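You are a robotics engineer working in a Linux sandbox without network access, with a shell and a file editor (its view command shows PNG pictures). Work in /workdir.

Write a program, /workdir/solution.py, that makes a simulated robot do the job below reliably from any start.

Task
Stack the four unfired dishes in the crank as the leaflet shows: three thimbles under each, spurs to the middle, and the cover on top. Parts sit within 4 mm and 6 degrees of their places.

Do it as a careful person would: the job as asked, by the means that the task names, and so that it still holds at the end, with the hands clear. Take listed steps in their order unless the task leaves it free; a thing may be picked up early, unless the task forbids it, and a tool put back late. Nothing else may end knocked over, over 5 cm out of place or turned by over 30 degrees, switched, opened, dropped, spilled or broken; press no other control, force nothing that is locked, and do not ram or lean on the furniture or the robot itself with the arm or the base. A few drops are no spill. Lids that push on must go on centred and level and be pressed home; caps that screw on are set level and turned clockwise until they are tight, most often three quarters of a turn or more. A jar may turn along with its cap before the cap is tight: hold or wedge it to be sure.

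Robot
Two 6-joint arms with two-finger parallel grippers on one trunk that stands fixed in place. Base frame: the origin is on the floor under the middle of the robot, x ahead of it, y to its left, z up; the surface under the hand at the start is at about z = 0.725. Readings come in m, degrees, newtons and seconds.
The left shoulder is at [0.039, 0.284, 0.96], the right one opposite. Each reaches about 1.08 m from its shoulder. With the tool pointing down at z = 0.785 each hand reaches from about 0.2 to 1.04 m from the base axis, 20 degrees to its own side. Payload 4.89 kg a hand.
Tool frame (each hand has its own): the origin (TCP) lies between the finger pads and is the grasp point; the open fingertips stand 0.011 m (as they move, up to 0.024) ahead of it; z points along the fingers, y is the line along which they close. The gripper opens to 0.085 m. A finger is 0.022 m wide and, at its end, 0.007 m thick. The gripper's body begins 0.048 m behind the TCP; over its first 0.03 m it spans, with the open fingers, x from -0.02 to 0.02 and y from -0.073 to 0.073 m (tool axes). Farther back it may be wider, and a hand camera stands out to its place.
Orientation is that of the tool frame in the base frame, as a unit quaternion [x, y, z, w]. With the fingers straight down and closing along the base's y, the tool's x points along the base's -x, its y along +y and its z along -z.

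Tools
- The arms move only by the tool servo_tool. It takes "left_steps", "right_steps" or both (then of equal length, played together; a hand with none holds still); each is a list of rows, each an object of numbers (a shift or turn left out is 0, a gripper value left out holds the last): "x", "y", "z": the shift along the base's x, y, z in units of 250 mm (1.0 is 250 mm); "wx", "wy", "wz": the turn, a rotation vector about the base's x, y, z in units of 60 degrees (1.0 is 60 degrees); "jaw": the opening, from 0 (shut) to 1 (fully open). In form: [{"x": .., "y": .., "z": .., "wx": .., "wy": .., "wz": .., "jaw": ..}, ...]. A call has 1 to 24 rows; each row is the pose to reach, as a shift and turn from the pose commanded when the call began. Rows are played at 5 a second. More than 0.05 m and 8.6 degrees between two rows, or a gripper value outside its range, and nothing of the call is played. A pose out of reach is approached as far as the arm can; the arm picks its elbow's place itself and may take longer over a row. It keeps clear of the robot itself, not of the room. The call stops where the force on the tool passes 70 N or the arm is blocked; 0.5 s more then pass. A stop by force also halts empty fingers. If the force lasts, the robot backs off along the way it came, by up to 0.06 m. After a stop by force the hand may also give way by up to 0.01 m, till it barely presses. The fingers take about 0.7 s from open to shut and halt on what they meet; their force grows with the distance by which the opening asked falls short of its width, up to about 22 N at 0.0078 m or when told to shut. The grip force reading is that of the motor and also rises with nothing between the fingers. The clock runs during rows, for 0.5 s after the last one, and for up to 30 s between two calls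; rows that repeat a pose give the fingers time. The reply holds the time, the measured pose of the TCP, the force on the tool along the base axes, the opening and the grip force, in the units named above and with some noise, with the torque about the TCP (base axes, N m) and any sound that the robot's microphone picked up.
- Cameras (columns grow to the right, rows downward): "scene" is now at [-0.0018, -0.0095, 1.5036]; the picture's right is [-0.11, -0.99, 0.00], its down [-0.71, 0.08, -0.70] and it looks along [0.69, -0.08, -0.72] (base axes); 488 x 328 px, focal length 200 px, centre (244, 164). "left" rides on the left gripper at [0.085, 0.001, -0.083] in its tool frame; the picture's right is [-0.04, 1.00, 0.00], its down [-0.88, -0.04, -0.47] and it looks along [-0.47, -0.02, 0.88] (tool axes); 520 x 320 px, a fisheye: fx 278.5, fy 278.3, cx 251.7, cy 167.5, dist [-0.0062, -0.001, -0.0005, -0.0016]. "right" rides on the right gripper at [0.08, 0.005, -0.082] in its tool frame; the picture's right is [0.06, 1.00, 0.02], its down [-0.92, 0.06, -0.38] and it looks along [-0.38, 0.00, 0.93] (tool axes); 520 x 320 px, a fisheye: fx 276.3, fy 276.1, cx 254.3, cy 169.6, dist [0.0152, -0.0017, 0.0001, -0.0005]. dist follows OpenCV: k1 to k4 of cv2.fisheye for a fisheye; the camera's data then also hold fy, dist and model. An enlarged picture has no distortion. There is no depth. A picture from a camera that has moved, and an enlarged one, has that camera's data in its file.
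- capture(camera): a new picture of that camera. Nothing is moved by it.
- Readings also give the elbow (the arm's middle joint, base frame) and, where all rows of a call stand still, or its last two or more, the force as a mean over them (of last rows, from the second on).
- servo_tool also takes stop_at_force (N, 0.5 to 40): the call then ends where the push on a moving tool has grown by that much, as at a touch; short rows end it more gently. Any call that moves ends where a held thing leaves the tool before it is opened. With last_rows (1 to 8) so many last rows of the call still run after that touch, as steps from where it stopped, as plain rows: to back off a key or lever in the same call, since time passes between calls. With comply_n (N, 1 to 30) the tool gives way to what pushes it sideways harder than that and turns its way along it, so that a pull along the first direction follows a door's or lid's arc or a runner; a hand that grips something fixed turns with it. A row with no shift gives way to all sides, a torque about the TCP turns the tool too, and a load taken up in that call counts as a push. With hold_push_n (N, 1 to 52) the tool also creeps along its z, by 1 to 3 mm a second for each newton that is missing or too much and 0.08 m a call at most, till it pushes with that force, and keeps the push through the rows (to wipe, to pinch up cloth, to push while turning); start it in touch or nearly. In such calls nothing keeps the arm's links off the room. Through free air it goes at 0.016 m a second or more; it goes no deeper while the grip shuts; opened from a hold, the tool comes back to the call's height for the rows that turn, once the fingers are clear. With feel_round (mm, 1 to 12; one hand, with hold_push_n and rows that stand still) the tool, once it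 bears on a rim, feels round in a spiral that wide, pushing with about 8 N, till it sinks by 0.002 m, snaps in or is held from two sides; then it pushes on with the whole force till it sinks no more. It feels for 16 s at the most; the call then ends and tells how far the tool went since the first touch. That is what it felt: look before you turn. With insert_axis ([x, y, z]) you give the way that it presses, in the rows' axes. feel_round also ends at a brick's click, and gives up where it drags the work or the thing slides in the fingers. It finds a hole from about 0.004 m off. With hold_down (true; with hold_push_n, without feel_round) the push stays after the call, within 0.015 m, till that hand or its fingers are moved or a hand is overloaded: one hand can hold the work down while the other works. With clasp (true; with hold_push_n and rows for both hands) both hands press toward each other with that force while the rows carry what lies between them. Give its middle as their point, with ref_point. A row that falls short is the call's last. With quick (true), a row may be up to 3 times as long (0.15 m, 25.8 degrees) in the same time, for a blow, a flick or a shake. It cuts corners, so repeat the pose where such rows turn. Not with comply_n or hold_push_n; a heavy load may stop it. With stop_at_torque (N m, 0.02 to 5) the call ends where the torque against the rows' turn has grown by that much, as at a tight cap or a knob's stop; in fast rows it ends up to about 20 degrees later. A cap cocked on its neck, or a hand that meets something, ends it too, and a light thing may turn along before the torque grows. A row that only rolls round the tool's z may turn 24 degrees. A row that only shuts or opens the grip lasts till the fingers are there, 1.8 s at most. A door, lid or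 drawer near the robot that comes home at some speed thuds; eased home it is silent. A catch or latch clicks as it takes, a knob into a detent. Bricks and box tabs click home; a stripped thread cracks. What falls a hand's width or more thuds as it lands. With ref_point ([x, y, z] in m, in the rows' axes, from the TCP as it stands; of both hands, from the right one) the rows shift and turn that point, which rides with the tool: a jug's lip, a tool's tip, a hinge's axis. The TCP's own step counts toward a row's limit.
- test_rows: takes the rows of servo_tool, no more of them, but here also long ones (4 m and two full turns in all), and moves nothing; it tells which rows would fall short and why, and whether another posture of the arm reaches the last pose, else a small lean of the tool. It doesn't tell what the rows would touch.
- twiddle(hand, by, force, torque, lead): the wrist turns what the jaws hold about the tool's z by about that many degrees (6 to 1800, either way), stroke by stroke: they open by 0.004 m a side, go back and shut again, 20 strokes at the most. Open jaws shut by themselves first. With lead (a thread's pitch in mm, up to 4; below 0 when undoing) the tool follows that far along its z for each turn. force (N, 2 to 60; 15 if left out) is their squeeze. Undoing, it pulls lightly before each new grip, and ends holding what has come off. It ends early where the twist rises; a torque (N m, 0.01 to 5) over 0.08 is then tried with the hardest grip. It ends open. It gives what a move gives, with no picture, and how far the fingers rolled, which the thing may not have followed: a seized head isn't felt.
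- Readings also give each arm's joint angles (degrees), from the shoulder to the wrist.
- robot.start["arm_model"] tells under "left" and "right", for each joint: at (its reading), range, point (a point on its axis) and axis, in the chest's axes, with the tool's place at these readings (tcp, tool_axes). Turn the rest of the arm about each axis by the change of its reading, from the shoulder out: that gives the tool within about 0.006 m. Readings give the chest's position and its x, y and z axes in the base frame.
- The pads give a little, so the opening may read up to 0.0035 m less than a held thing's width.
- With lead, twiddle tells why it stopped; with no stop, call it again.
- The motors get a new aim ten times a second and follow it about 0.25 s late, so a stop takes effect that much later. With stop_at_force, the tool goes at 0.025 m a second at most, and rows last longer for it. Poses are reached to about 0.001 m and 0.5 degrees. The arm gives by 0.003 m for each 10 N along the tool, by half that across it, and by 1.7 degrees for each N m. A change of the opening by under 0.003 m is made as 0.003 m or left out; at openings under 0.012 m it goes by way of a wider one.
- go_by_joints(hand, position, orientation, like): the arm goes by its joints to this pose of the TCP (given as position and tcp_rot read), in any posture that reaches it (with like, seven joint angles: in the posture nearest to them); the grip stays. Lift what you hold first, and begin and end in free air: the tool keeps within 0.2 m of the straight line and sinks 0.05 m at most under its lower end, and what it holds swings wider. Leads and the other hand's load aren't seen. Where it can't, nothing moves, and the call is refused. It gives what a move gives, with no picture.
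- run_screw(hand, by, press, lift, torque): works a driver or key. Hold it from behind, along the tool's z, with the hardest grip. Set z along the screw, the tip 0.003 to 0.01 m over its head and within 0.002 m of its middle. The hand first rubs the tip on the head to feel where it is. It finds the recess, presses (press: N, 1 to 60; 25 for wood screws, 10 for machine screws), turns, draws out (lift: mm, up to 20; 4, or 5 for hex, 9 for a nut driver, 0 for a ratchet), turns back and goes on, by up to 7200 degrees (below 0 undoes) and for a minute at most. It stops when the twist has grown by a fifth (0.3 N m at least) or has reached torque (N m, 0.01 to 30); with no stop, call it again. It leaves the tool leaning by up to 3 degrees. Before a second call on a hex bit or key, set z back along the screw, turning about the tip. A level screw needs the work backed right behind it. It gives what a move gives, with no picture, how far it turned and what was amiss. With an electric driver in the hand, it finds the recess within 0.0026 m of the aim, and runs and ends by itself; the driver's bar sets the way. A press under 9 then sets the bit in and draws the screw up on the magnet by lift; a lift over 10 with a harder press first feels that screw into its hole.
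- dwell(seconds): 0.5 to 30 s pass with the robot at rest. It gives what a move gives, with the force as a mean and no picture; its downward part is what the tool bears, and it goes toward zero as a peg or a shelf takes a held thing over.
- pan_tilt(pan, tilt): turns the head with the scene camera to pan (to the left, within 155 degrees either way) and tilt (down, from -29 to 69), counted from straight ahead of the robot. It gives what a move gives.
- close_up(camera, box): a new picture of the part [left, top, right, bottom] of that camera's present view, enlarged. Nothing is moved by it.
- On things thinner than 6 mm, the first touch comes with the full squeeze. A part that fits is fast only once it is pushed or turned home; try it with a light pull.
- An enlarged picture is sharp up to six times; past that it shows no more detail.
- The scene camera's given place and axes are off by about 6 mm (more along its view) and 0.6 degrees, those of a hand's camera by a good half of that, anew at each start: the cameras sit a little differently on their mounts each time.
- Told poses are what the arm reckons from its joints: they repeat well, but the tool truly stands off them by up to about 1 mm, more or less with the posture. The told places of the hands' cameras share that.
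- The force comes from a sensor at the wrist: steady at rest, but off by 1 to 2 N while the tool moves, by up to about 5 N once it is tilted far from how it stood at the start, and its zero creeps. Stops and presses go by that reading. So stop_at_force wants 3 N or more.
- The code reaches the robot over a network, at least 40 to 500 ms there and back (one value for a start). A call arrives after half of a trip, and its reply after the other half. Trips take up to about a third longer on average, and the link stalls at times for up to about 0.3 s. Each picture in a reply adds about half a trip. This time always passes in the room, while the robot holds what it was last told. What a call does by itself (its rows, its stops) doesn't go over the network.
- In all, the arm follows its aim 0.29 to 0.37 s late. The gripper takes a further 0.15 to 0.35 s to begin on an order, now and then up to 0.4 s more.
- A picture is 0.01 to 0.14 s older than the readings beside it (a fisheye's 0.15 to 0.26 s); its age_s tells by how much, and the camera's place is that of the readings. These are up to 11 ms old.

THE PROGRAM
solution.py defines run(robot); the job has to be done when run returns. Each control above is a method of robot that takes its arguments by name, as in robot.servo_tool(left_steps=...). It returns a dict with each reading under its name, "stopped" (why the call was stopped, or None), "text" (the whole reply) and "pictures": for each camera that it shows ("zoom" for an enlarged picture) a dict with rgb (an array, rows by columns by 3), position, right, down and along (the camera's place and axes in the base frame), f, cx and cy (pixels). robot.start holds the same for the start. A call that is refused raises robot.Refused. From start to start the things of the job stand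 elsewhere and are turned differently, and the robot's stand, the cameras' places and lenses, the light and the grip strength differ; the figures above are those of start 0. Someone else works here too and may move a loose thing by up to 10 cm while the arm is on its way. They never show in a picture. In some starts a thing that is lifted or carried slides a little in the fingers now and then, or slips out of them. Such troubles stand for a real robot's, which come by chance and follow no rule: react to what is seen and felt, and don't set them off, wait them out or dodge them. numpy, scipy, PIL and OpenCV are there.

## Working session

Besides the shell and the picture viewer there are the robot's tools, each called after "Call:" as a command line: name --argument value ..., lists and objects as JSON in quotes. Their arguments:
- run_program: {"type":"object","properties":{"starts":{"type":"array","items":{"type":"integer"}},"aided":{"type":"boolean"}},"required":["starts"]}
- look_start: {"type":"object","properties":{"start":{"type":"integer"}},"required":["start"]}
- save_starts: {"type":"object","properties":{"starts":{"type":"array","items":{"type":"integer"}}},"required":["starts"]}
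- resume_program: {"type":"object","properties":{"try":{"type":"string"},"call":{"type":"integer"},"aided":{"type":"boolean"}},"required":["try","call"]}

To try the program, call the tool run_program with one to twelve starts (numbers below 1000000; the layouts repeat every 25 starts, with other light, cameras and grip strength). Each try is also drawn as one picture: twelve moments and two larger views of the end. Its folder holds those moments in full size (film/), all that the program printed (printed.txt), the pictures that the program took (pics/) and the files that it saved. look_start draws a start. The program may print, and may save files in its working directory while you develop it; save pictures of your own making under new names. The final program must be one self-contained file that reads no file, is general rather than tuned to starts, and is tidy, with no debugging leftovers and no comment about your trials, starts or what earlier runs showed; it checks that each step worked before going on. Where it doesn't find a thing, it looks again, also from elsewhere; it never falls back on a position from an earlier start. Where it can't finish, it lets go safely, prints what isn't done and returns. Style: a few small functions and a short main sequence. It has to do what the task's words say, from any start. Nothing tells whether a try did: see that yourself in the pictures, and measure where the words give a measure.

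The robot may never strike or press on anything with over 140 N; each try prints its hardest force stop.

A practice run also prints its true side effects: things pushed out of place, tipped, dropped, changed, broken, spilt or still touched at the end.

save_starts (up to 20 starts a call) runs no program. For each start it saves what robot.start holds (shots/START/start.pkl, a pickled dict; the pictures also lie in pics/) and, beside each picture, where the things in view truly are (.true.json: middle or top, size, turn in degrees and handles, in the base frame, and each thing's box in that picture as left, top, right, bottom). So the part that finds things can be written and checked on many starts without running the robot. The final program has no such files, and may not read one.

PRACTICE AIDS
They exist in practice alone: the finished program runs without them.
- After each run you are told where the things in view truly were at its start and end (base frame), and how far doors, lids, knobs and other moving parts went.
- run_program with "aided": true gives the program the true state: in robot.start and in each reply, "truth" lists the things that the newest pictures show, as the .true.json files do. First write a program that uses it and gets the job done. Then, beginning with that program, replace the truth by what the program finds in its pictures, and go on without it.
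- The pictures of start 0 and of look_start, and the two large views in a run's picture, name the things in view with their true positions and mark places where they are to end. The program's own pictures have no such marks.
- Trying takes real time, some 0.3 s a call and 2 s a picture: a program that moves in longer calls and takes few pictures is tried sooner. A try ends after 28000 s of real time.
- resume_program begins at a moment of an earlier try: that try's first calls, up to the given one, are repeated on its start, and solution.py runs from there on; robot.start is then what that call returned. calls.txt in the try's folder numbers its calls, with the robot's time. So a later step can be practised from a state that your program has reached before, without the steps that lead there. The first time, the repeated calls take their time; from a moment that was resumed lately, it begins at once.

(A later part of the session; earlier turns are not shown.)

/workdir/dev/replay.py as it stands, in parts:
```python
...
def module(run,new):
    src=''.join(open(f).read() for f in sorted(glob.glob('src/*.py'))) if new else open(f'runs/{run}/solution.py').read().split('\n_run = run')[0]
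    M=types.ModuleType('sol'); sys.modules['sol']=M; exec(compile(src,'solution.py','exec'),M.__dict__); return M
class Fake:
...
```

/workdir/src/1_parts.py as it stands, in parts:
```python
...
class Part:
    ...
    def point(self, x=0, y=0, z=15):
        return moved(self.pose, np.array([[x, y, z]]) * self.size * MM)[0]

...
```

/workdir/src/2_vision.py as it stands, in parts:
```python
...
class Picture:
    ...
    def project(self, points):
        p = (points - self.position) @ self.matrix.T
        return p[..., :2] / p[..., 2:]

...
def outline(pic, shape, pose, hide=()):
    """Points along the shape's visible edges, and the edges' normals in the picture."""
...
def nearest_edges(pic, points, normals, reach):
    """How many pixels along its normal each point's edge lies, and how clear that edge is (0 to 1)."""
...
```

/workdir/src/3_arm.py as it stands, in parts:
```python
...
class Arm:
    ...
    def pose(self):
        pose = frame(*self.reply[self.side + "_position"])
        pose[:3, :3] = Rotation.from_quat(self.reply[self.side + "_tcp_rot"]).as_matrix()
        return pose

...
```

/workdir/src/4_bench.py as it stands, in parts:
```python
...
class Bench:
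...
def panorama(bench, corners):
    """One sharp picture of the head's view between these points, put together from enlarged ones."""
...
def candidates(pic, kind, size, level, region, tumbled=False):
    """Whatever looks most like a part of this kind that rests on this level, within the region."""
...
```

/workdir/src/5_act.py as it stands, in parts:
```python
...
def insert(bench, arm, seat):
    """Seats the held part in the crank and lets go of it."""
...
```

```bash
cd /workdir && cat src/3_arm.py src/4_bench.py
```

```text
# ---------------------------------------------------------------- the arms

OPEN = 0.085


def finger_tip(opening):
    """How far (mm) the fingertips stand ahead of the TCP."""
    return np.interp(opening, [0.025, 0.045, 0.06, OPEN], [23.8, 21.7, 19.3, 11.2])


def lean_of(tool):
    """How far the fingers lean from the vertical, with the camera on top."""
    return np.degrees(np.arctan2(tool[..., 2, 0], -tool[..., 2, 2]))


def hand_bulk(opening):
    """Cylinders in the tool frame that cover the fingers, the gripper, its camera and the wrist."""
    y, tip = opening / MM / 2, finger_tip(opening)
    finger = [(7, y + 4, tip - 4, 4), (4, y + 7, tip - 14, 7), (4, y + 8, tip - 27, 8),
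              (5, y + 11, tip - 45, 12), (0, y + 24, tip - 56, 14), (0, 20, -65, 20), (0, 53, -65, 20)]
    balls = {(a * x, b * y, z, r) for x, y, z, r in finger for a in (-1, 1) for b in (-1, 1)}
    balls |= {(0, 0, -100, 40), (0, 0, -140, 42), (0, 0, -190, 45), (0, 0, -242, 60), (65, 0, -95, 28)}
    return np.array([(*ball, ball[3]) for ball in sorted(balls)]) * MM


def open_pads():
    """The light sides and the inner faces of the fully open pads, as a shape in the tool frame."""
    side = [(11, 44, -25.9), (11, 44, 8.4), (11, 49.2, 8.4), (11, 49.2, -25.9)]
    face = [(x, 42.6, z) for x, z in ((11, -25.9), (11, 8.2), (8, 11.2), (-8, 11.2), (-11, 8.2), (-11, -25.9))]
    return [[np.array(corners) * [1, sign, 1] * MM] for corners in (side, face) for sign in (-1, 1)]


class Arm:
    def __init__(self, robot, side):
        self.robot, self.side, self.reply = robot, side, robot.start
        self.sign = 1 if side == "left" else -1
        self.held = self.hold = None    # the part in the fingers, and its pose in the tool frame
        self.taken_at = None            # the tool's pose when it took that part
        model = robot.start["arm_model"][side]
        joints, across = np.array(model["point"]), np.array(model["axis"][1])
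        self.root = joints[0] + robot.start["chest position"]
        self.offset = (joints[0] - joints[6]) @ across
        self.upper, self.fore = norm(np.cross(np.diff(joints[2:5], axis=0), across), axis=1)
        self.wrist, self.hand = abs(np.array(model["axis"][5:]) @ (model["tcp"] - joints[5]))
        self.lens = robot.start["pictures"][side]
        self.eye = moved(inv(self.pose), [self.lens["position"]])[0]
        self.eye_axes = np.array([self.lens[k] for k in ("right", "down", "along")]) @ self.pose[:3, :3]
        self.eye_error = np.zeros(3)

    @property
    def pose(self):
        pose = frame(*self.reply[self.side + "_position"])
        pose[:3, :3] = Rotation.from_quat(self.reply[self.side + "_tcp_rot"]).as_matrix()
        return pose

    @property
    def opening(self):
        return self.reply[self.side + "_gripper_width"]

    def bearing(self, points):
        """The heading of the arm's plane when it passes through these points."""
        x, y = points[..., 0] - self.root[0], points[..., 1] - self.root[1]
        return np.degrees(np.arctan2(y, x) + np.arcsin((self.offset / np.hypot(x, y)).clip(-1, 1)))

    def twist(self, poses):
        """How far the tool's heading is from the arm's; the last joint can't pass through 0 or 360."""
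        return (np.degrees(np.arctan2(poses[..., 1, 0], poses[..., 0, 0])) - self.bearing(poses[..., :3, 3])) % 360

    def posture(self, poses):
        """For each tool pose: the reach to spare, the last joint's turn to spare, the forearm's cylinders."""
        x, z = poses[:, :3, 0], poses[:, :3, 2]
        centre = poses[:, :3, 3] - self.hand * z
        bearing = np.radians(self.bearing(centre))
        out = np.c_[np.cos(bearing), np.sin(bearing), 0 * bearing]
        across = np.cross([0, 0, 1], out)
        link = unit(np.cross(z, across))
        span = centre - self.wrist * link + self.offset * across - self.root
        length = norm(span, axis=1, keepdims=True)
        cosine = ((self.upper ** 2 + length ** 2 - self.fore ** 2) / (2 * self.upper * length)).clip(-1, 1)
        elbow = (span * cosine + np.cross(span, across) * np.sqrt(1 - cosine ** 2)) * self.upper / length
        limb = [span - share * self.offset * across for share in (1, 0.5)]
        limb = np.stack(limb + [span + share * (elbow - span) for share in (0, 0.2, 0.4, 0.6)], 1) + self.root
        turn = np.degrees(np.arccos((x * link).sum(1).clip(-1, 1))) - 5
        return self.upper + self.fore - length[:, 0], turn, np.pad(limb, ((0, 0), (0, 0), (0, 2)), constant_values=0.058)

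    def route(self, stops, pace=0.03):
        """Poses a row apart through the stops; the tool turns the way that its last joint allows."""
        keys, rows = [], []
        for pose in stops:
            _, pitch, roll = Rotation.from_matrix(pose[:3, :3] * [1, -1, -1]).as_euler("ZYX", degrees=True)
            keys.append(np.r_[pose[:3, 3], self.twist(pose), -pitch, roll + 180])
        for a, b in zip(keys, keys[1:]):
            turn = norm((b - a)[3:]) + abs(self.bearing(b) - self.bearing(a))
            rows += list(np.linspace(a, b, int(max(norm((b - a)[:3]) / pace, turn / 7)) + 2)[1:])
        return np.array([frame(*row[:3], row[3] + self.bearing(row), *row[4:]) for row in rows])

    def drawn_in(self, poses, spare=0.01):
        """The poses, brought toward the shoulder where they have less reach than this to spare."""
        poses = np.array(poses)
        for _ in range(2):
            inward = self.root[:2] - poses[:, :2, 3]
            short = np.maximum(spare - self.posture(poses)[0], 0)
            poses[:, :2, 3] += inward * (short / norm(inward, axis=1))[:, None]
        return poses

    def play(self, poses, jaw=None, **options):
        """Plays the poses and lets the arm come to rest. Returns why it was stopped, if it was."""
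        for first in range(0, len(poses), 22):
            rows = []
            for pose in poses[first:first + 22]:
                shift, turn = difference(pose, self.pose)
                rows.append(dict(zip(("x", "y", "z", "wx", "wy", "wz"), np.r_[shift / 0.25, turn / 60].tolist())))
            if jaw is not None:
                rows[0]["jaw"] = float(jaw / OPEN)
            self.reply = self.robot.servo_tool(**{self.side + "_steps": rows + rows[-1:] * 2}, **options)
            if self.held:
                self.held.pose = self.pose @ self.hold
            if self.reply["stopped"]:
                return self.reply["stopped"]
            shift, turn = difference(pose, self.pose)
            if norm(shift) > 6 * MM or norm(turn) > 2.5:
                return "it fell short"
        return None

    def follow(self, poses, **options):
        stopped = self.play(poses, **options)
        if stopped:
            raise Mishap(f"the {self.side} hand did not get there: {stopped}")

    def move(self, *stops, pace=0.02, **options):
        self.follow(self.route([self.pose, *stops], pace), **options)

    def descend(self, pose, heights, pace=0.005, **options):
        """Comes down over the pose in stages; each takes out the error that the one before left.

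        The wrist is not turned, so that the play in its joints stays as it is.
        """
        point = self.hold[:3, 3] if self.held else np.zeros(3)
        for height in heights:
            x, y, z = (moved(pose, [point]) - moved(self.pose, [point]))[0] + [0, 0, height]
            stopped = self.play([frame(x, y, step) @ self.pose for step in np.linspace(0, z, int(abs(z) / pace) + 2)[1:]],
                                **options)
            if stopped:
                return stopped
        return None

    def jaws(self, opening):
        self.play([self.pose] * 3, jaw=opening)

    def viewpoint(self, pose, point, distance):
        """The pose, shifted so that the camera has the point straight ahead, as nearly as it reaches."""
        ahead = moved(pose, [self.eye + distance * self.eye_axes[2]])[0]
        return self.drawn_in([nudged(pose, point - ahead)])[0]

    def picture(self, point, radius):
        """An enlarged picture of what lies within radius of the point, or None if it is out of view."""
        ray = self.eye_axes @ (moved(inv(self.pose), [point])[0] - self.eye)
        off_axis, f = norm(ray[:2]) + 1e-9, self.lens["f"]
        middle = ray[:2] / off_axis * np.arctan2(off_axis, ray[2]) * f + [self.lens["cx"], self.lens["cy"]]
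        half = max(f * np.arctan(radius / norm(ray)), 44)
        box = np.clip([middle - half, middle + half], 0, self.lens["rgb"].shape[1::-1])
        if min(box[1] - box[0]) < half:
            return None
        reply = self.robot.close_up(camera=self.side, box=box.ravel().tolist())
        return Picture.of(reply["pictures"]["zoom"], self.pose[:3, :3] @ self.eye_error)

    def hulls(self):
        """The convex pieces of the gripper that stand in its camera's view."""
        y, tip = self.opening / MM / 2, finger_tip(self.opening)
        finger = [(11.3, y, tip), (11.3, y + 7.5, tip), (8, y + 14, tip - 6), (11.3, y, tip - 40), (11.3, y + 18, tip - 40)]
        links = [(14, y, tip - 37), (14, y + 22, tip - 37), (20, 5, -75), (20, 75, -75), (20, y + 40, tip - 55)]
        return [moved(self.pose, np.r_[piece, np.multiply(piece, [-1, 1, 1])] * [1, sign, 1] * MM)
                for piece in (finger, links) for sign in (-1, 1)]

    def calibrate(self):
        """Finds where the camera truly sits from where it sees the open pads."""
        pic, pads = self.picture(self.pose[:3, 3], 0.07), open_pads()
        shifts = itertools.product((-6, -2, 2, 6), (-4, 0, 4), (-8, -4, 0, 4, 8))
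        fits = [fit(pic, pads, self.pose @ frame(*np.multiply(s, MM)), np.diag([5, 5, 5, 0, 0, 0])) for s in shifts]
        pose, score = max(fits, key=lambda found: found[1])
        if score > FOUND:
            self.eye_error = -(inv(self.pose) @ pose)[:3, 3]
            self.eye = self.eye + self.eye_error
        return score > FOUND


# ---------------------------------------------------------------- what is where

BENCH = (0.46, -0.72), (1.18, 0.72)     # the corners of what is searched


class Bench:
    def __init__(self, robot):
        self.robot = robot
        self.arms = [Arm(robot, "left"), Arm(robot, "right")]
        self.height, self.size = 0.725, 1.0     # both are measured before anything is touched
        self.scene_error = np.zeros(3)
        self.base = self.leaflet = self.area = None
        self.loose, self.stacked = [], []
        self.misses = []                        # poses where a closer look showed nothing

    def missing(self):
        kinds = [part.kind for part in self.stacked + self.loose]
        return [kind for kind in LOOSE_KINDS if kinds.count(kind) < kind.count]

    def clearance(self, arm, poses, opening, ignore=None):
        """The least gap (0.03 at most) between the arm, with what it holds, and other things, at each pose."""
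        body = np.concatenate([cylinders(poses, hand_bulk(opening)), arm.posture(poses)[2]], 1)
        gaps = np.where((body[..., 2] - 1.3 * body[..., 4] > self.height).all(1), 0.03, 0)
        if arm.held:
            body = np.concatenate([body, arm.held.bulk(poses @ arm.hold)], 1)
        if self.leaflet is not None:
            local = moved(inv(self.leaflet), body[..., :3])
            off_sheet = norm(local - local.clip([0, -0.22, -0.1], [0.3, 0.22, 0.02]), axis=2)
            gaps = np.minimum(gaps, (off_sheet - body[..., 3]).min(1))
        for part in [self.base, *self.stacked, *self.loose]:
            if part not in (None, ignore, arm.held):
                x, y, z, radius, half = part.bulk().T
                near = (body[..., 2] - body[..., 4] < max(z + half) + 0.03) & (
                    norm(body[..., :2] - part.pose[:2, 3], axis=2) - body[..., 3] < 0.12)
                close = body[near][:, None]
                beside = np.hypot(close[..., 0] - x, close[..., 1] - y) - close[..., 3] - radius
                above = close[..., 2] - close[..., 4] - z - half
                np.minimum.at(gaps, near.nonzero()[0], np.maximum(beside, above).min(1))
        return gaps

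    def seat(self, kind, tier, corner=0):
        """Where a part of this kind belongs in the crank."""
        scale, z = self.size * MM, BASE_TOP + tier * TIER
        if kind is THIMBLE:
            return self.base.pose @ frame(*CORNERS[corner] * scale, z * scale, 120 * corner + 180)
        return self.base.pose @ frame(z=(z + SPUR_TOP * (kind is DISH)) * scale)


def travel(bench, arm, goal, jaw=None):
    """Takes the hand to goal, no higher than it needs to pass over everything."""
    for rise in np.arange(0, 0.26, 0.02):
        level = max(arm.pose[2, 3], goal[2, 3]) + rise
        ends = arm.drawn_in([frame(z=level - pose[2, 3]) @ pose for pose in (arm.pose, goal)])
        way = arm.route(ends, 0.025)
        from_end = np.minimum(np.arange(len(way)), np.arange(len(way))[::-1])
        way = [ends[0], *arm.drawn_in(way, np.minimum(0.01 + 0.005 * from_end, 0.08))]
        if bench.clearance(arm, arm.route(way, 0.01), max(arm.opening, jaw or 0)).min() > 0.012:
            return arm.follow(arm.route([arm.pose, *way, goal], 0.03), jaw=jaw)
    raise Mishap(f"the {arm.side} hand has no free way")


def park(bench, but=None):
    """Takes the hands out to the sides, clear of the work and of the head's view."""
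    for arm in bench.arms:
        spot = np.array([0.33, 0.68 * arm.sign, 0.98])
        if arm is not but and norm(arm.pose[:3, 3] - spot) > 0.02:
            travel(bench, arm, frame(*spot, arm.bearing(spot) + arm.twist(arm.pose), 0, 180))


def look_down(bench, point, distance):
    """Brings the camera of the nearer hand over the point. Returns that arm."""
    arm = min(bench.arms, key=lambda a: norm(point - a.root))
    park(bench, but=arm)
    aim = frame(heading=arm.bearing(point) - 25 * arm.sign, lean=30, roll=180)
    travel(bench, arm, arm.viewpoint(aim, point, distance), OPEN)
    return arm


def panorama(bench, corners):
    """One sharp picture of the head's view between these points, put together from enlarged ones."""
    whole = Picture.of(bench.robot.capture(camera="scene")["pictures"]["scene"], bench.scene_error)
    tile, limit, zoom = np.array([90, 60]), np.array(whole.rgb.shape[1::-1]), 1100 / whole.f
    uv = whole.project(np.array(corners))
    low = uv.min(0).clip(0, limit - tile)
    high = uv.max(0).clip(low + tile, limit)
    centre = ((whole.matrix @ whole.axes[2])[:2] - low) * zoom
    matrix = np.array([[1100, 0, centre[0]], [0, 1100, centre[1]], [0, 0, 1]]) @ whole.axes
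    rgb = np.zeros((*((high - low - 1) * zoom).astype(int)[::-1], 3), np.float32)
    counts = np.ceil((high - low - 4) / (tile - 4)).astype(int)
    for corner in itertools.product(*map(np.linspace, low, high - tile, counts)):
        reply = bench.robot.close_up(camera="scene", box=np.r_[corner, corner + tile].round(2).tolist())
        piece = Picture.of(reply["pictures"]["zoom"])
        layer = cv2.warpPerspective(np.dstack([piece.rgb + 1.0, np.ones(piece.edge.shape)]),
                                    matrix @ inv(piece.matrix), rgb.shape[1::-1])
        inside = layer[..., 3] > 0.999
        both = inside & (rgb[..., 0] > 0)
        gain = np.median(rgb[both] / layer[both, :3], 0) if both.any() else 1
        rgb[inside] = layer[inside, :3] * gain
    return Picture(rgb, whole.position, whole.axes, 1100, centre)


def candidates(pic, kind, size, level, region, tumbled=False):
    """Whatever looks most like a part of this kind that rests on this level, within the region."""
    shape, rough = Part(kind, None, size).shape, []
    body, span = (shape[:2], 0.09) if kind is THIMBLE else (shape, 0.18)
    for x, y in itertools.product(*(np.arange(low + span, high, 2 * span) for low, high in zip(*region))):
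        rough += match(pic, body, frame(x, y, level) @ stances(kind, tumbled), span + 0.003, detail=28, keep=12)
    best = []
    for pose, _ in sorted(rough, key=lambda found: -found[1]):
        if len(best) < 2 * kind.count + 4 and sum(apart(pose, other) < 0.02 for other in best) <= tumbled:
            best.append(pose)
    found = [locate(pic, shape, all_turns(kind, pose), 0.004, FREE if tumbled else RESTING) for pose in best]
    return [Part(kind, pose, size, score - 0.05 * tumbled,
                 pic.colour(moved(pose, ring(20, 15) * MM)) - pic.colour(moved(pose, ring(75, 0) * MM)))
            for pose, score in found]


def recognise(bench, pic, kinds, level, region):
    """The loose parts in the picture, the clearest first. Those stacked or drawn on the leaflet don't count."""
    searches = [(kind, False) for kind in kinds] + [(kind, True) for kind in kinds if kind is not COVER]
    found = []
    for part in (p for kind, tumbled in searches for p in candidates(pic, kind, bench.size, level, region, tumbled)):
        _, across, ahead = moved(inv(bench.leaflet), [part.point()])[0]
        ray = unit(part.point() - pic.position)
        stacked = any(norm(np.cross(p.point() - pic.position, ray)) < 0.018 for p in bench.stacked if p.kind is part.kind)
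        if part.score > FOUND and not stacked and (ahead > 0 or abs(across) > 0.24):
            found.append(part)
    return sorted(found, key=lambda part: -part.score)


def take_stock(bench, parts):
    """Makes these the loose parts: as many as the job has, first come first, and none twice."""
    bench.loose = []
    for part in parts:
        others = [p for p in bench.loose if p.kind in (part.kind, COVER)]
        if part.kind in bench.missing() and all(norm(p.point() - part.point()) > 0.8 * part.radius for p in others):
            bench.loose.append(part)


def overview(bench):
    park(bench)
    return panorama(bench, [(x, y, bench.height) for x, y in itertools.product(*zip(*BENCH))])


def survey(bench):
    """Finds the loose parts with the head's camera, and with the hands' for as long as any is missing.

    Parts that can't be seen now, as behind the stack, are kept where they were last seen.
    """
    found = recognise(bench, overview(bench), LOOSE_KINDS, bench.height, BENCH)
    take_stock(bench, [p for p in found if all(apart(p.pose, miss) > 0.005 for miss in bench.misses)] + bench.loose)
    floor = bench.seat(THIMBLE, len(bench.stacked) // 4)[2, 3]
    spots = [(*bench.base.pose[:2, 3], floor + z) for z in (-0.015, 0.005)]
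    for x, y, z in spots + list(itertools.product((0.93, 0.65), (0, -0.3, 0.3), [bench.height])):
        if bench.missing():
            pic = look_down(bench, np.array([x, y, z]), 0.38).picture((x, y, z), 0.2)
            region = (x - 0.18, y - 0.18), (x + 0.18, y + 0.18)
            take_stock(bench, bench.loose + recognise(bench, pic, bench.missing(), z, region))


def read_leaflet(bench):
    """The colours of the dishes in steps 3, 5, 7 and 9 of the leaflet."""
    park(bench)
    guess = frame(*bench.base.pose[:3, 3] + [0.18, 0, 0.002], lean=60)
    pic = panorama(bench, moved(guess, [(x, y, 0) for x in (-0.08, 0.38) for y in (-0.36, 0.36)]))
    guesses = [nudged(guess, turn=(0, 0, turn)) for turn in range(-20, 21, 2)]
    pose, score = locate(pic, SHEET, guesses, 0.16, np.diag([10, 10, 10, 2, 2, 5]))
    if score < FOUND:
        raise Mishap("the leaflet is not to be seen")
    bench.leaflet = pose
    patch = np.array(list(itertools.product(range(-3, 4), range(-7, 8), [0])))
    spots = [(233, -56, 0), (149, 148, 0), (150, -54, 0), (63, 149, 0)]
    return np.array([pic.colour(moved(pose, (patch + spot) * MM)) for spot in spots])


def sight(bench, arm, part, span, slack, guesses=None, around=None):
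    """The part's pose as the hand's camera sees it, or None if it isn't within span of where it was."""
    pic = arm.picture(*(around or (part.point(), part.radius + span + 0.005)))
    if pic is None:
        return None
    above = [p for p in bench.stacked if p.pose[2, 3] > part.pose[2, 3] + 4 * MM]
    hide = arm.hulls() + [hull for p in [arm.held, *above] if p not in (None, part) for hull in p.hulls()]
    pose, score = locate(pic, part.shape, guesses or [part.pose], span, slack, hide)
    return pose if score > part.kind.sure else None


def find_base(bench):
    """Finds the base and looks at it from two heights, which gives the parts' size and the bench's height."""
    pic = overview(bench)
    found = [part for size in (0.96, 1, 1.04) for part in candidates(pic, BASE, size, bench.height, BENCH)]
    base = max(found, key=lambda part: part.score)
    line = unit(base.pose[:3, 3] - pic.position)
    eyes, rays = [], []
    for distance in (0.36, 0.21):
        arm = look_down(bench, base.point(), distance)
        guesses = [nudged(base.pose, (0, 0, k * distance / 60), (0, 0, turn)) for k in range(-4, 5) for turn in (-2, 0, 2)]
        base.pose = sight(bench, arm, base, 0.03, np.diag([10, 10, 10, 0, 0, 5]), guesses)
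        if base.pose is None:
            raise Mishap("the base is not to be seen")
        eyes.append(moved(arm.pose, [arm.eye])[0])
        rays.append(base.pose[:3, 3] - eyes[-1])
    factor = (eyes[0] - eyes[1]) @ (rays[1] - rays[0]) / norm(rays[1] - rays[0]) ** 2
    base.pose[:3, 3], base.size = eyes[1] + factor * rays[1], base.size * factor
    bench.base, bench.size, bench.height = base, base.size, base.pose[2, 3]
    bench.scene_error += np.cross(line, np.cross(base.pose[:3, 3] - pic.position, line))


def look_over(bench):
    """Finds everything, from other sides if need be. Returns the dishes' colours from the bottom up."""
    pan, tilt = bench.robot.start["head pan, tilt"]
    for aside in (15, -15, 0):
        try:
            find_base(bench)
            drawn = read_leaflet(bench)
            survey(bench)
            if DISH in bench.missing():
                raise Mishap("a dish is not to be seen")
            bench.area = ConvexHull([part.point()[:2] for part in [bench.base, *bench.loose]]).equations
            real = np.array([part.colour for part in bench.loose if part.kind is DISH])
            unlike = norm((drawn - drawn.mean(0))[:, None] - (real - real.mean(0)), axis=2)
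            return real[linear_sum_assignment(unlike ** 2)[1]]
        except Mishap as trouble:
            print(f"{trouble}; looking again")
            bench.robot.pan_tilt(pan=pan + aside, tilt=tilt)
    raise Mishap("the parts and the leaflet are not all to be found")
```

```bash
cd /workdir && cat src/5_act.py; cat dev/rec.py; ls runs dev
```

```text
# ---------------------------------------------------------------- choosing grips

def grip_opening(part):
    return (part.kind.width * part.size + 12) * MM


def grip_costs(bench, arm, part, poses):
    """How awkward each grip (columns) is with the part at each pose (rows); inf where it won't do."""
    grips = part.grips()
    tools = (np.array(poses)[:, None] @ grips).reshape(-1, 4, 4)
    raised = frame(z=0.05) @ tools
    reach, turn = np.minimum(arm.posture(tools)[:2], arm.posture(raised)[:2])
    usable = (reach > 0.01) & (turn > 7) & (arm.sign * arm.bearing(tools[:, :3, 3]) > -42)
    gap = np.zeros(len(tools))
    gap[usable] = bench.clearance(arm, tools[usable], grip_opening(part), part)
    cost = 0.02 / gap.clip(MM, 0.02) + 0.05 / reach.clip(MM, 0.06) + abs(lean_of(tools) - 25) / 15 + 10 * abs(tools[:, 2, 1])
    return np.where(gap > 2.5 * MM, cost, np.inf).reshape(len(poses), len(grips))


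def alike(kind, pose):
    return [pose @ frame(heading=turn) for turn in range(0, 360, kind.period)]


def free_spots(bench, part):
    """Poses on the bench, among the parts but clear of them, where this one can be set down."""
    others = np.vstack([p.bulk() for p in [bench.base, *bench.loose] if p is not part])
    spots = np.array(list(itertools.product(np.arange(0.5, 0.9, 0.02), np.arange(-0.5, 0.5, 0.02))))
    spots = spots[(spots @ bench.area[:, :2].T + bench.area[:, 2]).max(1) < 0.03 - part.radius / 2]
    room = (norm(spots[:, None] - others[:, :2], axis=2) - others[:, 3]).min(1) - part.radius
    stretch = np.max([norm(spots - arm.root[:2], axis=1) for arm in bench.arms], 0)
    chosen = []
    for k in np.argsort(stretch - 5 * room.clip(0, 0.04)):
        if room[k] > 0.012 and len(chosen) < 6 and all(norm(spots[k] - spot) > 0.09 for spot in chosen):
            chosen.append(spots[k])
    ways = [frame(heading=turn) for turn in range(0, 360, 30)] + (stances(THIMBLE, True)[::3] if part.fallen else [])
    return [frame(*spot, bench.height) @ way for spot in chosen for way in ways]


@dataclass
class Carry:
    cost: float
    part: Part
    arm: Arm
    grip: np.ndarray
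    goal: np.ndarray
    final: bool


def best_carry(bench, part, goals, later=0, final=False):
    """The least awkward way to bring the part to one of the goals, each with its later cost."""
    carries, grips = [], part.grips()
    for arm in bench.arms:
        cost = grip_costs(bench, arm, part, [part.pose])
        if cost.min() < np.inf:
            swing = abs(arm.twist(np.array(goals)[:, None] @ grips) - arm.twist(part.pose @ grips))
            cost = cost + grip_costs(bench, arm, part, goals) + swing / 150 + np.reshape(later, (-1, 1))
        goal, grip = np.unravel_index(cost.argmin(), cost.shape)
        carries.append(Carry(cost.min(), part, arm, grips[grip], goals[goal], final))
    return min(carries, key=lambda carry: carry.cost)


def plan(bench, parts, seat):
    """The next carry: one of the parts to the seat, or else to a spot where it can be gripped anew."""
    seats = alike(parts[0].kind, seat)
    carries = [best_carry(bench, part, seats, final=True) for part in parts if not part.fallen]
    for part in parts:
        spots = free_spots(bench, part) if all(carry.cost == np.inf for carry in carries) else []
        if spots and part.fallen:
            carries.append(best_carry(bench, part, spots, [100 * (1 - spot[2, 2]) for spot in spots]))
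        elif spots:
            onward = [(grip_costs(bench, arm, part, spots) + grip_costs(bench, arm, part, seats).min(0)).min(1)
                      for arm in bench.arms]
            carries.append(best_carry(bench, part, spots, np.min(onward, 0).clip(0, 100)))
    return min((carry for carry in carries if carry.cost < np.inf), key=lambda carry: carry.cost, default=None)


def choose(bench, parts, seat):
    """Plans for what can least wait: parts in the crank, tumbled ones, those that the stack will hide."""
    groups = ([p for p in parts if p.pose[2, 3] > bench.height + 0.004],
              [p for p in parts if p.pose[0, 3] > bench.base.pose[0, 3] - 0.03], parts)
    in_crank = [p for p in parts if apart(p.pose, bench.base.pose) < 0.075 and p.pose[2, 3] > bench.height + 0.008]
    for group in filter(None, [in_crank] if in_crank else groups):
        carry = plan(bench, group, seat)
        if carry:
            return carry
    raise Mishap("the next part is not to be seen, or no hand can get at it")


# ---------------------------------------------------------------- handling

def look_at(bench, carry):
    """Brings the hand over the part, turned as for the grip, and measures where the part lies."""
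    arm, part = carry.arm, carry.part
    park(bench, but=arm)
    tool = part.pose @ carry.grip
    aim = frame(heading=arm.bearing(tool[:3, 3]) + arm.twist(tool), lean=max(lean_of(tool), 25), roll=180)
    travel(bench, arm, arm.viewpoint(aim, part.point(), 0.16 + 0.8 * part.radius), OPEN)
    guesses = [frame(z=z * MM) @ pose for z in (0, 6, 12, 18) for pose in all_turns(part.kind, part.pose)]
    pose = sight(bench, arm, part, 0.018, FREE, guesses)
    if pose is None:
        bench.loose.remove(part)
        bench.misses.append(part.pose)
        raise Mishap(f"the {part.kind.name} is not where it was")
    part.pose = pose


def gripping(arm, part):
    return abs(arm.opening / MM - part.kind.width * part.size) < 3.5


def pick(bench, carry):
    arm, part = carry.arm, carry.part
    travel(bench, arm, frame(z=0.04) @ part.pose @ carry.grip, grip_opening(part))
    pose = sight(bench, arm, part, 0.004, RESTING)
    if pose is None:
        raise Mishap(f"the {part.kind.name} is not where it was")
    part.pose, tool = pose, pose @ carry.grip
    if arm.descend(tool, [0], stop_at_force=5):
        raise Mishap(f"something is in the way of the fingers at the {part.kind.name}")
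    arm.jaws(0)
    arm.held, arm.hold, arm.taken_at = part, inv(arm.pose) @ part.pose, arm.pose
    if not gripping(arm, part):
        raise Mishap(f"the fingers did not close on the {part.kind.name}")
    arm.move(frame(z=0.05) @ tool, pace=0.012)


def check_hold(bench, arm):
    """Measures how the part lies in the fingers. Returns whether that has changed."""
    part = arm.held
    pads = arm.pose @ frame(z=15 * MM)
    slid = [frame(z=-drop * MM) @ pads @ frame(lean=swing) @ inv(pads) @ part.pose
            for drop in range(0, 16, 3) for swing in range(-16, 17, 2)]
    slack = np.diag([3, 1, 3, 1, 5, 1]) @ np.kron(np.eye(2), pads[:3, :3].T)
    pose = sight(bench, arm, part, 0.008, slack, slid) if gripping(arm, part) else None
    if pose is None:
        raise Mishap(f"the {part.kind.name} has slipped")
    shift, turn = difference(pose, part.pose)
    part.pose, arm.hold = pose, inv(arm.pose) @ pose
    return norm(shift) > MM or norm(turn) > 1.5


def lower(arm, goal, spare=0.5 * MM):
    """Lowers the held part gently to goal. Returns how far above it the part was stopped."""
    tool = goal @ inv(arm.hold)
    arm.descend(tool, [-spare], 1.5 * MM, stop_at_force=5)
    return arm.pose[2, 3] - tool[2, 3]


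def let_go(arm):
    part = arm.held
    arm.jaws(grip_opening(part))
    arm.held = None
    arm.move(*arm.drawn_in([frame(z=0.05) @ arm.pose]), pace=0.012)


def set_down(bench, arm, goal):
    travel(bench, arm, frame(z=0.02) @ goal @ inv(arm.hold))
    check_hold(bench, arm)
    arm.move(frame(z=0.006) @ goal @ inv(arm.hold))
    lower(arm, goal, 2 * MM)
    let_go(arm)


def bearers(bench, kind, seat):
    """The parts that are to carry the one at this seat."""
    thimbles = [part for part in bench.stacked if part.kind is THIMBLE]
    if kind is not THIMBLE:
        return thimbles[-3:]
    return [bench.base, *(part for part in thimbles if apart(part.pose, seat) < 0.02)][-1:]


def take_aim(bench, arm, seat):
    """The seat, corrected by where the camera now sees the pegs."""
    below, pegs, errors = bearers(bench, arm.held.kind, seat), [], []
    for part in below:
        spot = seat[:3, 3] if part is bench.base else part.point(z=TIER)
        around = spot, 0.05 if part is bench.base else 0.03
        pose = sight(bench, arm, part, 0.005, np.diag([3, 3, 0.3, 0, 0, 0.3]), around=around)
        pegs.append(spot)
        if pose is not None:
            errors.append(moved(pose @ inv(part.pose), [spot])[0] - spot)
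    if not errors:
        raise Mishap("the pegs are not where they were")
    return nudged(seat, (np.mean(pegs, 0) + np.mean(errors, 0) - seat[:3, 3]) * [1, 1, 0])


def insert(bench, arm, seat):
    """Seats the held part in the crank and lets go of it."""
    part = arm.held
    pegs = part.kind.sink * part.size * MM
    back = -unit((seat @ inv(arm.hold))[:2, 0])
    over, aside = frame(z=pegs + 0.016), frame(*0.045 * back, pegs + 0.016)
    travel(bench, arm, aside @ seat @ inv(arm.hold))
    for _ in range(4):
        check_hold(bench, arm)
        goal = take_aim(bench, arm, seat)
        arm.move(over @ goal @ inv(arm.hold), pace=0.012)
        arm.descend(goal @ inv(arm.hold), [pegs + 0.009, pegs + 0.003], 0.003)
        if not check_hold(bench, arm) and lower(arm, goal) < 2.5 * MM:
            return let_go(arm)
        arm.move(over @ goal @ inv(arm.hold), aside @ goal @ inv(arm.hold), pace=0.005)
    raise Mishap(f"the {part.kind.name} does not go home")


def inspect(bench, arm, part, seat):
    """Looks at the top tier with the hand clear, and counts the part as stacked if it sits right."""
    middle = np.r_[bench.base.pose[:2, 3], part.point()[2]]
    travel(bench, arm, arm.viewpoint(arm.pose, middle, 0.22), OPEN)
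    pose = sight(bench, arm, part, 0.008, FREE, all_turns(part.kind, part.pose))
    if pose is None:
        raise Mishap(f"the {part.kind.name} is not in its seat")
    part.pose = pose
    shift, turn = difference(pose, seat)
    if norm(shift) > 3.5 * MM or norm(turn[:2 if part.kind is DISH else 3]) > 4:
        return False
    bench.loose.remove(part)
    bench.stacked.append(part)
    if part.kind is not COVER and len(bench.stacked) % 4 in (0, 3):
        for thimble in bearers(bench, DISH, seat):
            pose = sight(bench, arm, thimble, 0.005, RESTING)
            if pose is None:
                raise Mishap("a thimble has left its seat")
            thimble.pose = pose
    return True


def try_load(bench, parts, seat):
    """One carry toward filling the seat with one of the parts. Returns whether it is filled."""
    carry = choose(bench, parts, seat)
    look_at(bench, carry)
    exact = choose(bench, [carry.part], seat)
    if exact.arm is not carry.arm:
        look_at(bench, exact)
    pick(bench, exact)
    if not exact.final:
        set_down(bench, exact.arm, exact.goal)
        return False
    insert(bench, exact.arm, exact.goal)
    return inspect(bench, exact.arm, exact.part, exact.goal)


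def stand_clear(bench):
    """Puts back what a hand still holds, and takes both hands away."""
    for arm in bench.arms:
        if arm.held and arm.opening < 2 * MM:
            bench.loose.remove(arm.held)
            arm.held = None
        if arm.held:
            if apart(arm.pose, arm.taken_at) > 5 * MM:
                travel(bench, arm, frame(z=0.06) @ arm.taken_at)
            arm.descend(arm.taken_at, [0], 2 * MM, stop_at_force=5)
            let_go(arm)
        while bench.clearance(arm, arm.pose[None], arm.opening)[0] < 0.015 and arm.pose[2, 3] < bench.height + 0.25:
            arm.move(*arm.drawn_in([frame(z=0.03) @ arm.pose]), pace=0.01)
    park(bench)


def wanted(bench, kind, colours):
    """The loose parts that may go in next. colours are those of the dishes that are yet to be stacked."""
    parts = [part for part in bench.loose if part.kind is kind]
    if kind is not DISH or not parts:
        return parts
    pairs = linear_sum_assignment(norm(colours[:, None] - [part.colour for part in parts], axis=2) ** 2)
    return [parts[k] for turn, k in zip(*pairs) if turn == 0]


def load(bench, kind, tier, corner=0, colours=None):
    for _ in range(8):
        try:
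            if try_load(bench, wanted(bench, kind, colours), bench.seat(kind, tier, corner)):
                return
        except Mishap as trouble:
            print(f"{trouble}; looking again")
            stand_clear(bench)
            survey(bench)
    raise Mishap("gave up")


def run(robot):
    bench = Bench(robot)
    for arm in bench.arms:
        arm.calibrate()
    colours = look_over(bench)
    for tier in range(len(colours)):
        for corner in range(3):
            load(bench, THIMBLE, tier, corner)
        load(bench, DISH, tier, colours=colours[tier:])
    load(bench, COVER, len(colours))
    park(bench)


_run = run
def run(robot):
    import pickle
    log = []
    def strip(r):
        r = dict(r); r['pictures'] = {k: {a: b for a, b in v.items() if a != 'rgb'} for k, v in r.get('pictures', {}).items()}
        return r
    class Rec:
        start, Refused = robot.start, robot.Refused
        def __getattr__(self, name):
            def call(**kw):
                try: r = getattr(robot, name)(**kw)
                except robot.Refused as e:
                    log.append((name, kw, str(e))); raise
                log.append((name, kw, strip(r)))
                return r
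            return call
    try: _run(Rec())
    except Exception as e:
        import traceback
        print('EXC', repr(e), [f'{f.name}:{f.lineno}' for f in traceback.extract_tb(e.__traceback__)][1:])
    finally: pickle.dump((robot.start, log), open('log.pkl', 'wb'))
dev:
ed.py
ev.py
held.py
joint.py
m0.py
mos.py
rec.py
replay.py
sv.py
sv2.py
t1.py
t2.py
t3.py
v0.py

runs:
002_start0
003_start0
004_start0
005_start0
005_start10
005_start2
005_start5
005_start7
005_start8
006_start0
007_start0
008_start0
009_start0
010_start0
011_start0
012_start0
013_start0
014_start0
015_start0
016_start0
017_start0
018_start0
018_start8
```

```bash
cd /workdir && cat dev/sv2.py dev/replay.py dev/ev.py dev/held.py dev/ed.py; ls shots | head -30; ls runs/018_start8 | head
```

```text
"""sv2.py RUN CALL... : thimble/dish candidates, upright and tumbled, in the panorama that ends at CALL"""
import sys,pickle
sys.path.insert(0,'dev')
from replay import *
M=module(None,True); run=sys.argv[1]; R=Fake(run)
for call in map(int,sys.argv[2:]):
    R.i=max(i for i in range(call) if R.log[i][0]=='capture'); b=M.Bench(R)
    pic=M.panorama(b,[(x,y,0.72) for x in (0.46,1.18) for y in (-0.72,0.72)]); truth=R.truth
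    tb=[t for t in truth if 'base' in t['name']][0]; size=tb['size'][0]/0.1595; h=tb['foot_top_z'][0]; im=None
    for kind in (M.THIMBLE,M.DISH):
      for tum in (False,True):
        t0=time.time(); ps=sorted(M.candidates(pic,kind,size,h,M.BENCH,tum),key=lambda p:-p.score); out=[]
        for p in ps[:16]:
            t=min(truth,key=lambda t:np.linalg.norm(pic.project(np.array(t['centre']))-pic.project(p.point())))
            near=np.linalg.norm(pic.project(np.array(t['centre']))-pic.project(p.point()))<30
            out.append('%.2f%s'%(p.score,(t['name'].split()[1][0]+str(t['tilt'])) if near else '?'))
            if p.score>0.5 and tum: im=draw(M,pic,p.shape,p.pose,im=im)
        print(call,kind.name,tum,'%.0fs'%(time.time()-t0),*out)
    if im is not None: Image.fromarray(im).save(f'v/sv_{call}.png')
"""replay.py RUN [-n: use present src] [-v] ; saves overlays of every locate in v/ov/"""
import sys,pickle,glob,os,types,time,shutil,numpy as np,cv2
from PIL import Image
np.set_printoptions(precision=1,suppress=True,linewidth=220)
class End(BaseException): pass
def module(run,new):
    src=''.join(open(f).read() for f in sorted(glob.glob('src/*.py'))) if new else open(f'runs/{run}/solution.py').read().split('\n_run = run')[0]
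    M=types.ModuleType('sol'); sys.modules['sol']=M; exec(compile(src,'solution.py','exec'),M.__dict__); return M
class Fake:
    class Refused(Exception): pass
    def __init__(s,run,verbose=False):
        s.start,s.log=pickle.load(open(f'runs/{run}/log.pkl','rb')); s.i=0; s.cases=[]; s.verbose=verbose; s.truth=s.start.get('truth')
        fs=[f for f in sorted(glob.glob(f'runs/{run}/pics/*.png'),key=lambda f:int(os.path.basename(f).split('_')[0])) if not os.path.basename(f).startswith('000')]
        s.files={}
        for i,(n,k,r) in enumerate(s.log):
            if isinstance(r,dict):
                for c in r['pictures']: s.files[i,c]=fs.pop(0)
    def reply(s,i):
        r=dict(s.log[i][2]); r['pictures']={c:dict(v,rgb=np.array(Image.open(s.files[i,c]).convert('RGB'))) for c,v in r['pictures'].items()}
        return r
    def __getattr__(s,name):
        def call(**kw):
            if s.i>=len(s.log): raise End('log ends')
            n,k,r=s.log[s.i]; s.i+=1
            if n!=name: raise End(f'diverged at {s.i}: {n} vs {name}')
            if isinstance(r,str): print('  REFUSED',r); raise s.Refused(r)
            r=s.reply(s.i-1)
            if r.get('truth'): s.truth=r['truth']
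            if n=='servo_tool':
                h='left' if 'left_steps' in k else 'right'
                extra=[l for l in r['text'].split('\n') if not l.startswith(('time_s','left_','right_','chest','head','left joints','right joints'))]
                if s.verbose or extra: print(f'  #{s.i} t={r["time_s"]} {h[0]}',np.array(r[h+'_position'])*1000,'F',r[h+'_force'],'w',r[h+'_gripper_width'],' '.join(extra).replace('the force on the tool changed by as much as was asked','TOUCH').replace("; the commanded pose now lies on the row's line, as far along as the tool got",'')[:200])
            return r
        return call
def draw(M,pic,shape,pose,hide=(),im=None,col=(255,0,255)):
    im=np.ascontiguousarray(pic.rgb.clip(0,255).astype(np.uint8)) if im is None else im
    for u,v in pic.project(M.outline(pic,shape,pose,hide)[0]): cv2.circle(im,(int(u*16),int(v*16)),10,col,-1,cv2.LINE_AA,4)
    return im
def yaw(p): return round(float(np.degrees(np.arctan2(p[1,0],p[0,0]))),1)
def trace(M,R,out):
    shutil.rmtree(out,ignore_errors=True); os.makedirs(out); last={}
    loc=M.locate
    def locate(pic,shape,guesses,span,slack,hide=()):
        p,s=loc(pic,shape,guesses,span,slack,hide); f=sys._getframe(1); guess=f.f_locals["part"].pose if "part" in f.f_locals else guesses[len(guesses)//2]; who=f.f_code.co_name
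        if who in('sight','read_leaflet'):
            if who=='sight':
                g=f.f_back
                while g.f_code.co_name.startswith('<'): g=g.f_back
                who=g.f_code.co_name+' '+f.f_locals['part'].kind.name+' '+f.f_locals['arm'].side[0]
                R.cases.append(dict(call=R.i,who=g.f_code.co_name,kind=f.f_locals['part'].kind.name,size=f.f_locals['part'].size,file=R.files[R.i-1,'zoom'],cam=(pic.position,pic.axes,pic.f,(pic.matrix@pic.axes[2])[:2]),args=(shape,guesses,span,slack,hide),pose=p,score=s,truth=R.truth,prior=guess,tool=f.f_locals['arm'].pose))
            d,t=M.difference(p,guess)
            print(f'#{R.i} {who} s={s:.2f}',p[:3,3]*1000,yaw(p),'d',d*1000,t)
            Image.fromarray(draw(M,pic,shape,p,hide)).save(f'{out}/{R.i}.png',compress_level=1)
        else: last[id(p)]=s; last['pic']=pic; last.setdefault('keep',[]).append(p)
        return p,s
    M.locate=locate
    def wrap(name,after,owner=M):
        if not hasattr(owner,name): return
        fn=getattr(owner,name)
        def w(*a,**k):
            r=fn(*a,**k); after(r,*a,**k); return r
        setattr(owner,name,w)
    def sv(r,b,*a,**k):
        ps=[p for p in [b.base,*b.loose] if p]; im=None
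        print(f'#{R.i} survey',r,' '.join(f'{p.kind.name[0]}{p.score:.2f}' for p in ps))
        for p in ps: im=draw(M,last['pic'],p.shape,p.pose,im=im)
        if im is not None: Image.fromarray(im).save(f'{out}/survey{R.i}.png',compress_level=1)
    wrap('survey',sv)
    wrap('calibrate',lambda r,a:print('calib',r,a.eye_error*1000),M.Arm)
    wrap('find_base',lambda r,b:print('size %.4f height %.4f'%(b.size,b.height)))
    wrap('look_over',lambda r,b:print('order',(r*100).round().tolist()))
    pk=M.pick
    def pick(b,c,*a,**k):
        t=c.part.pose@c.grip
        print(f'== #{R.i} n={len(b.stacked)} {c.part.kind.name} {c.arm.side} cost {c.cost:.1f} final {c.final} rel {yaw(c.grip)} lean {np.degrees(np.arcsin(t[2,0])):.0f} head {yaw(t)}->{yaw(c.goal@c.grip)} goal',c.goal[:3,3]*1000,yaw(c.goal))
        return pk(b,c,*a,**k)
    M.pick=pick
    wrap('lower',lambda r,a,*x,**k:print(f'  lower {r*1000:.1f} F',a.reply[a.side+'_force'],'w',a.opening))
    init=M.Mishap.__init__
    M.Mishap.__init__=lambda s,*a:(print(f'!! #{R.i} MISHAP',*a),init(s,*a))[1]
if __name__=='__main__':
    run=sys.argv[1]; M=module(run,'-n' in sys.argv); R=Fake(run,'-v' in sys.argv); trace(M,R,'v/ov/'+run)
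    try: M.run(R)
    except (End,M.Mishap,R.Refused) as e: print('END',e)
    if '-n' not in sys.argv: pickle.dump(R.cases,open(f'v/cases/{run}.pkl','wb'))
"""ev.py RUN... : refits stored hand sightings with the present code, against the truth"""
import sys,pickle,functools
sys.path.insert(0,'dev')
from replay import *
M=module(None,True)
np.set_printoptions(precision=2)
K={k.name:k for k in (M.BASE,M.COVER,M.DISH,M.THIMBLE)}
def err(c,p):
    mid={'thimble':(6.65,0,20),'dish':(0,0,10)}.get(c['kind'])
    if not mid or not c['truth']: return None
    q=M.moved(p,[np.array(mid)*c['size']*1e-3])[0]; t=min(c['truth'],key=lambda t:np.linalg.norm(t['centre']-q))
    d=(q-t['centre'])*1000
    if np.linalg.norm(d)>20 or c['kind'] not in t['name']: return None
    return np.r_[np.hypot(*d[:2]),abs(d[2]),abs((yaw(p)-t['yaw']+180)%360-180)*(c['kind']=='thimble'),abs(np.degrees(np.arccos(min(p[2,2],1)))-t['tilt'])]
S={};E={};t0=time.time()
for run in sys.argv[1:]:
    for c in pickle.load(open(f'v/cases/{run}.pkl','rb')):
        if c['kind'] not in K: continue
        pic=M.Picture(np.array(Image.open(c['file']).convert('RGB')),*c['cam'])
        p,s=M.locate(pic,M.Part(K[c['kind']],None,c['size']).shape,*c['args'][1:]); e=err(c,p); key=c['kind']+' '+c['who']
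        if s>0: S.setdefault(key,[]).append(s)
        if e is not None and s>K[c['kind']].sure: E.setdefault(key,[]).append(e)
        if 0<s<0.58 or (s>0 and e is not None and (e>[2.2,2.5,3,2.5]).any()): print(run,c['call'],key,'%.2f'%s,e)
for k in sorted(S): print('%-20s'%k,len(S[k]),np.percentile(S[k],[0,50]),np.max(E[k],0) if k in E else '')
print(time.time()-t0)
"""held.py RUN... : what happened to held things (from the logged truth)"""
import sys,pickle,numpy as np
from scipy.spatial.transform import Rotation as Ro
np.set_printoptions(precision=1,suppress=True)
for run in sys.argv[1:]:
    s,l=pickle.load(open(f'runs/{run}/log.pkl','rb')); held=None; n=0; prev=s['truth']
    for i,(name,k,r) in enumerate(l):
        if name!='servo_tool' or isinstance(r,str): continue
        h='left' if 'left_steps' in k else 'right'; rows=k[h+'_steps']; p=np.array(r[h+'_position']); R=Ro.from_quat(r[h+'_tcp_rot']).as_matrix()
        T=r.get('truth') or []
        def near(q):
            t=min(T,key=lambda t:np.linalg.norm(t['centre']-q)); return t,np.linalg.norm(t['centre']-q)
        if rows[0].get('jaw')==0:
            t,d=near(p); n+=1
            held=dict(i=i,t0=r['time_s'],rel=R.T@(t['centre']-p),tilt=t['tilt'],name=t['name'] if d<0.06 else None,w=r[h+'_gripper_width'],z=p[2],p=p)
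        elif rows[0].get('jaw'): held=None
        elif held:
            t,d=near(p+R@held['rel']); w=r[h+'_gripper_width']; gone='left the tool' in (r['stopped'] or '') or w<0.002
            if gone or abs(w-held['w'])>0.0004 or (held['name'] and (d>0.0022 or abs(t['tilt']-held['tilt'])>3)):
                print(run,f"#{i+1} pick{n} {held['name']} +{r['time_s']-held['t0']:.1f}s call+{i-held['i']} up {1000*(p[2]-held['z']):.0f} away {1000*np.linalg.norm((p-held['p'])[:2]):.0f}",'GONE' if gone else '', 'shift',(t['centre']-p-R@held['rel'])*1000,'tilt',held['tilt'],t['tilt'],'w',held['w'],w)
                held.update(rel=R.T@(t['centre']-p),tilt=t['tilt'],w=w)
            if gone: held=None
    print(run,n,'picks')
import glob
def sub(a,b):
    hits=[f for f in glob.glob('/workdir/src/*.py') if a in open(f).read()]
    assert len(hits)==1 and open(hits[0]).read().count(a)==1,(hits,a)
    s=open(hits[0]).read(); open(hits[0],'w').write(s.replace(a,b))
def func(name,new,indent=''):
    import re
    for f in glob.glob('/workdir/src/*.py'):
        s=open(f).read()
        m=re.search(r'^'+indent+r'def '+name+r'\(.*\n(?:(?:'+indent+r' .*)?\n)*?(?=\n*(?:^'+(' {0,%d}'%len(indent))+r'\S|\Z))',s,re.M)
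        if m:
            new=new.strip('\n'); rest=s[m.end():]
            open(f,'w').write(s[:m.start()]+(new+'\n'+rest if new else rest.lstrip('\n'))); return
    raise KeyError(name)
0
1
10
11
12
2
3
4
5
6
7
8
9
calls.txt
film
film.png
log.pkl
pics
printed.txt
solution.py
```

```bash
cd /workdir && time python3 dev/sv2.py 018_start8 250
```

```text
250 thimble False 5s 0.77t0 0.77t0 0.76t0 0.74t0 0.73t0 0.69t0 0.64t0 0.57t0 0.52t0 0.50t0 0.44? 0.44? 0.43? 0.43? 0.42t0 0.37?
250 thimble True 11s 0.64t92 0.58? 0.57t0 0.55t0 0.53? 0.53? 0.51? 0.49? 0.49? 0.47t0 0.47? 0.47? 0.45t0 0.45? 0.44? 0.44?
250 dish False 0s 0.77d0 0.74? 0.69d0 0.60d0 0.32? 0.31? 0.29? 0.27? 0.26? 0.25t0 0.25d0 0.19?
250 dish True 4s 0.62? 0.60d0 0.58? 0.56d0 0.56? 0.51d0 0.51d0 0.50d0 0.48? 0.46d0 0.37b0 0.32d0
real	0m23.390s
user	0m22.880s
sys	0m0.356s
```

```bash
cd /workdir && cat > /tmp/d.py <<'E'
import sys,pickle
sys.path.insert(0,'dev')
from replay import *
M=module(None,True); run=sys.argv[1]; R=Fake(run)
call=int(sys.argv[2])
R.i=max(i for i in range(call) if R.log[i][0]=='capture'); b=M.Bench(R)
pic=M.panorama(b,[(x,y,0.72) for x in (0.46,1.18) for y in (-0.72,0.72)]); truth=R.truth
tb=[t for t in truth if 'base' in t['name']][0]; size=tb['size'][0]/0.1595; h=tb['foot_top_z'][0]; im=None
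ps=sorted(M.candidates(pic,M.DISH,size,h,M.BENCH),key=lambda p:-p.score)[:4]
tiles=[]
for p in ps:
    print(p.score,p.pose[:3,3])
    u,v=pic.project(p.point()).astype(int)
    raw=pic.rgb.clip(0,255).astype(np.uint8)[v-60:v+60,u-70:u+70]
    big=cv2.resize(raw,None,fx=3,fy=3,interpolation=cv2.INTER_CUBIC)
    pts,nr=M.outline(pic,p.shape,p.pose)
    off,w=M.nearest_edges(pic,pts,nr,2.5); w=w/(1+(2*off/2.5)**4)
    b2=big.copy()
    for (x,y),ww in zip(pic.project(pts),w):
        cv2.circle(b2,(int((x-u+70)*3+1),int((y-v+60)*3+1)),1,(int(255*(1-ww)),int(255*ww),0),-1)
    tiles.append(np.vstack([big,b2]))
Image.fromarray(np.hstack(tiles)).save('v/d.png')
E
python3 /tmp/d.py 018_start8 250
```

```text
0.7687357794148689 [0.8 0.1 0.7]
0.741334577924935 [0.8 0.3 0.7]
0.6931170930896321 [ 1.  -0.1  0.7]
0.595302093671035 [0.8 0.4 0.7]
```

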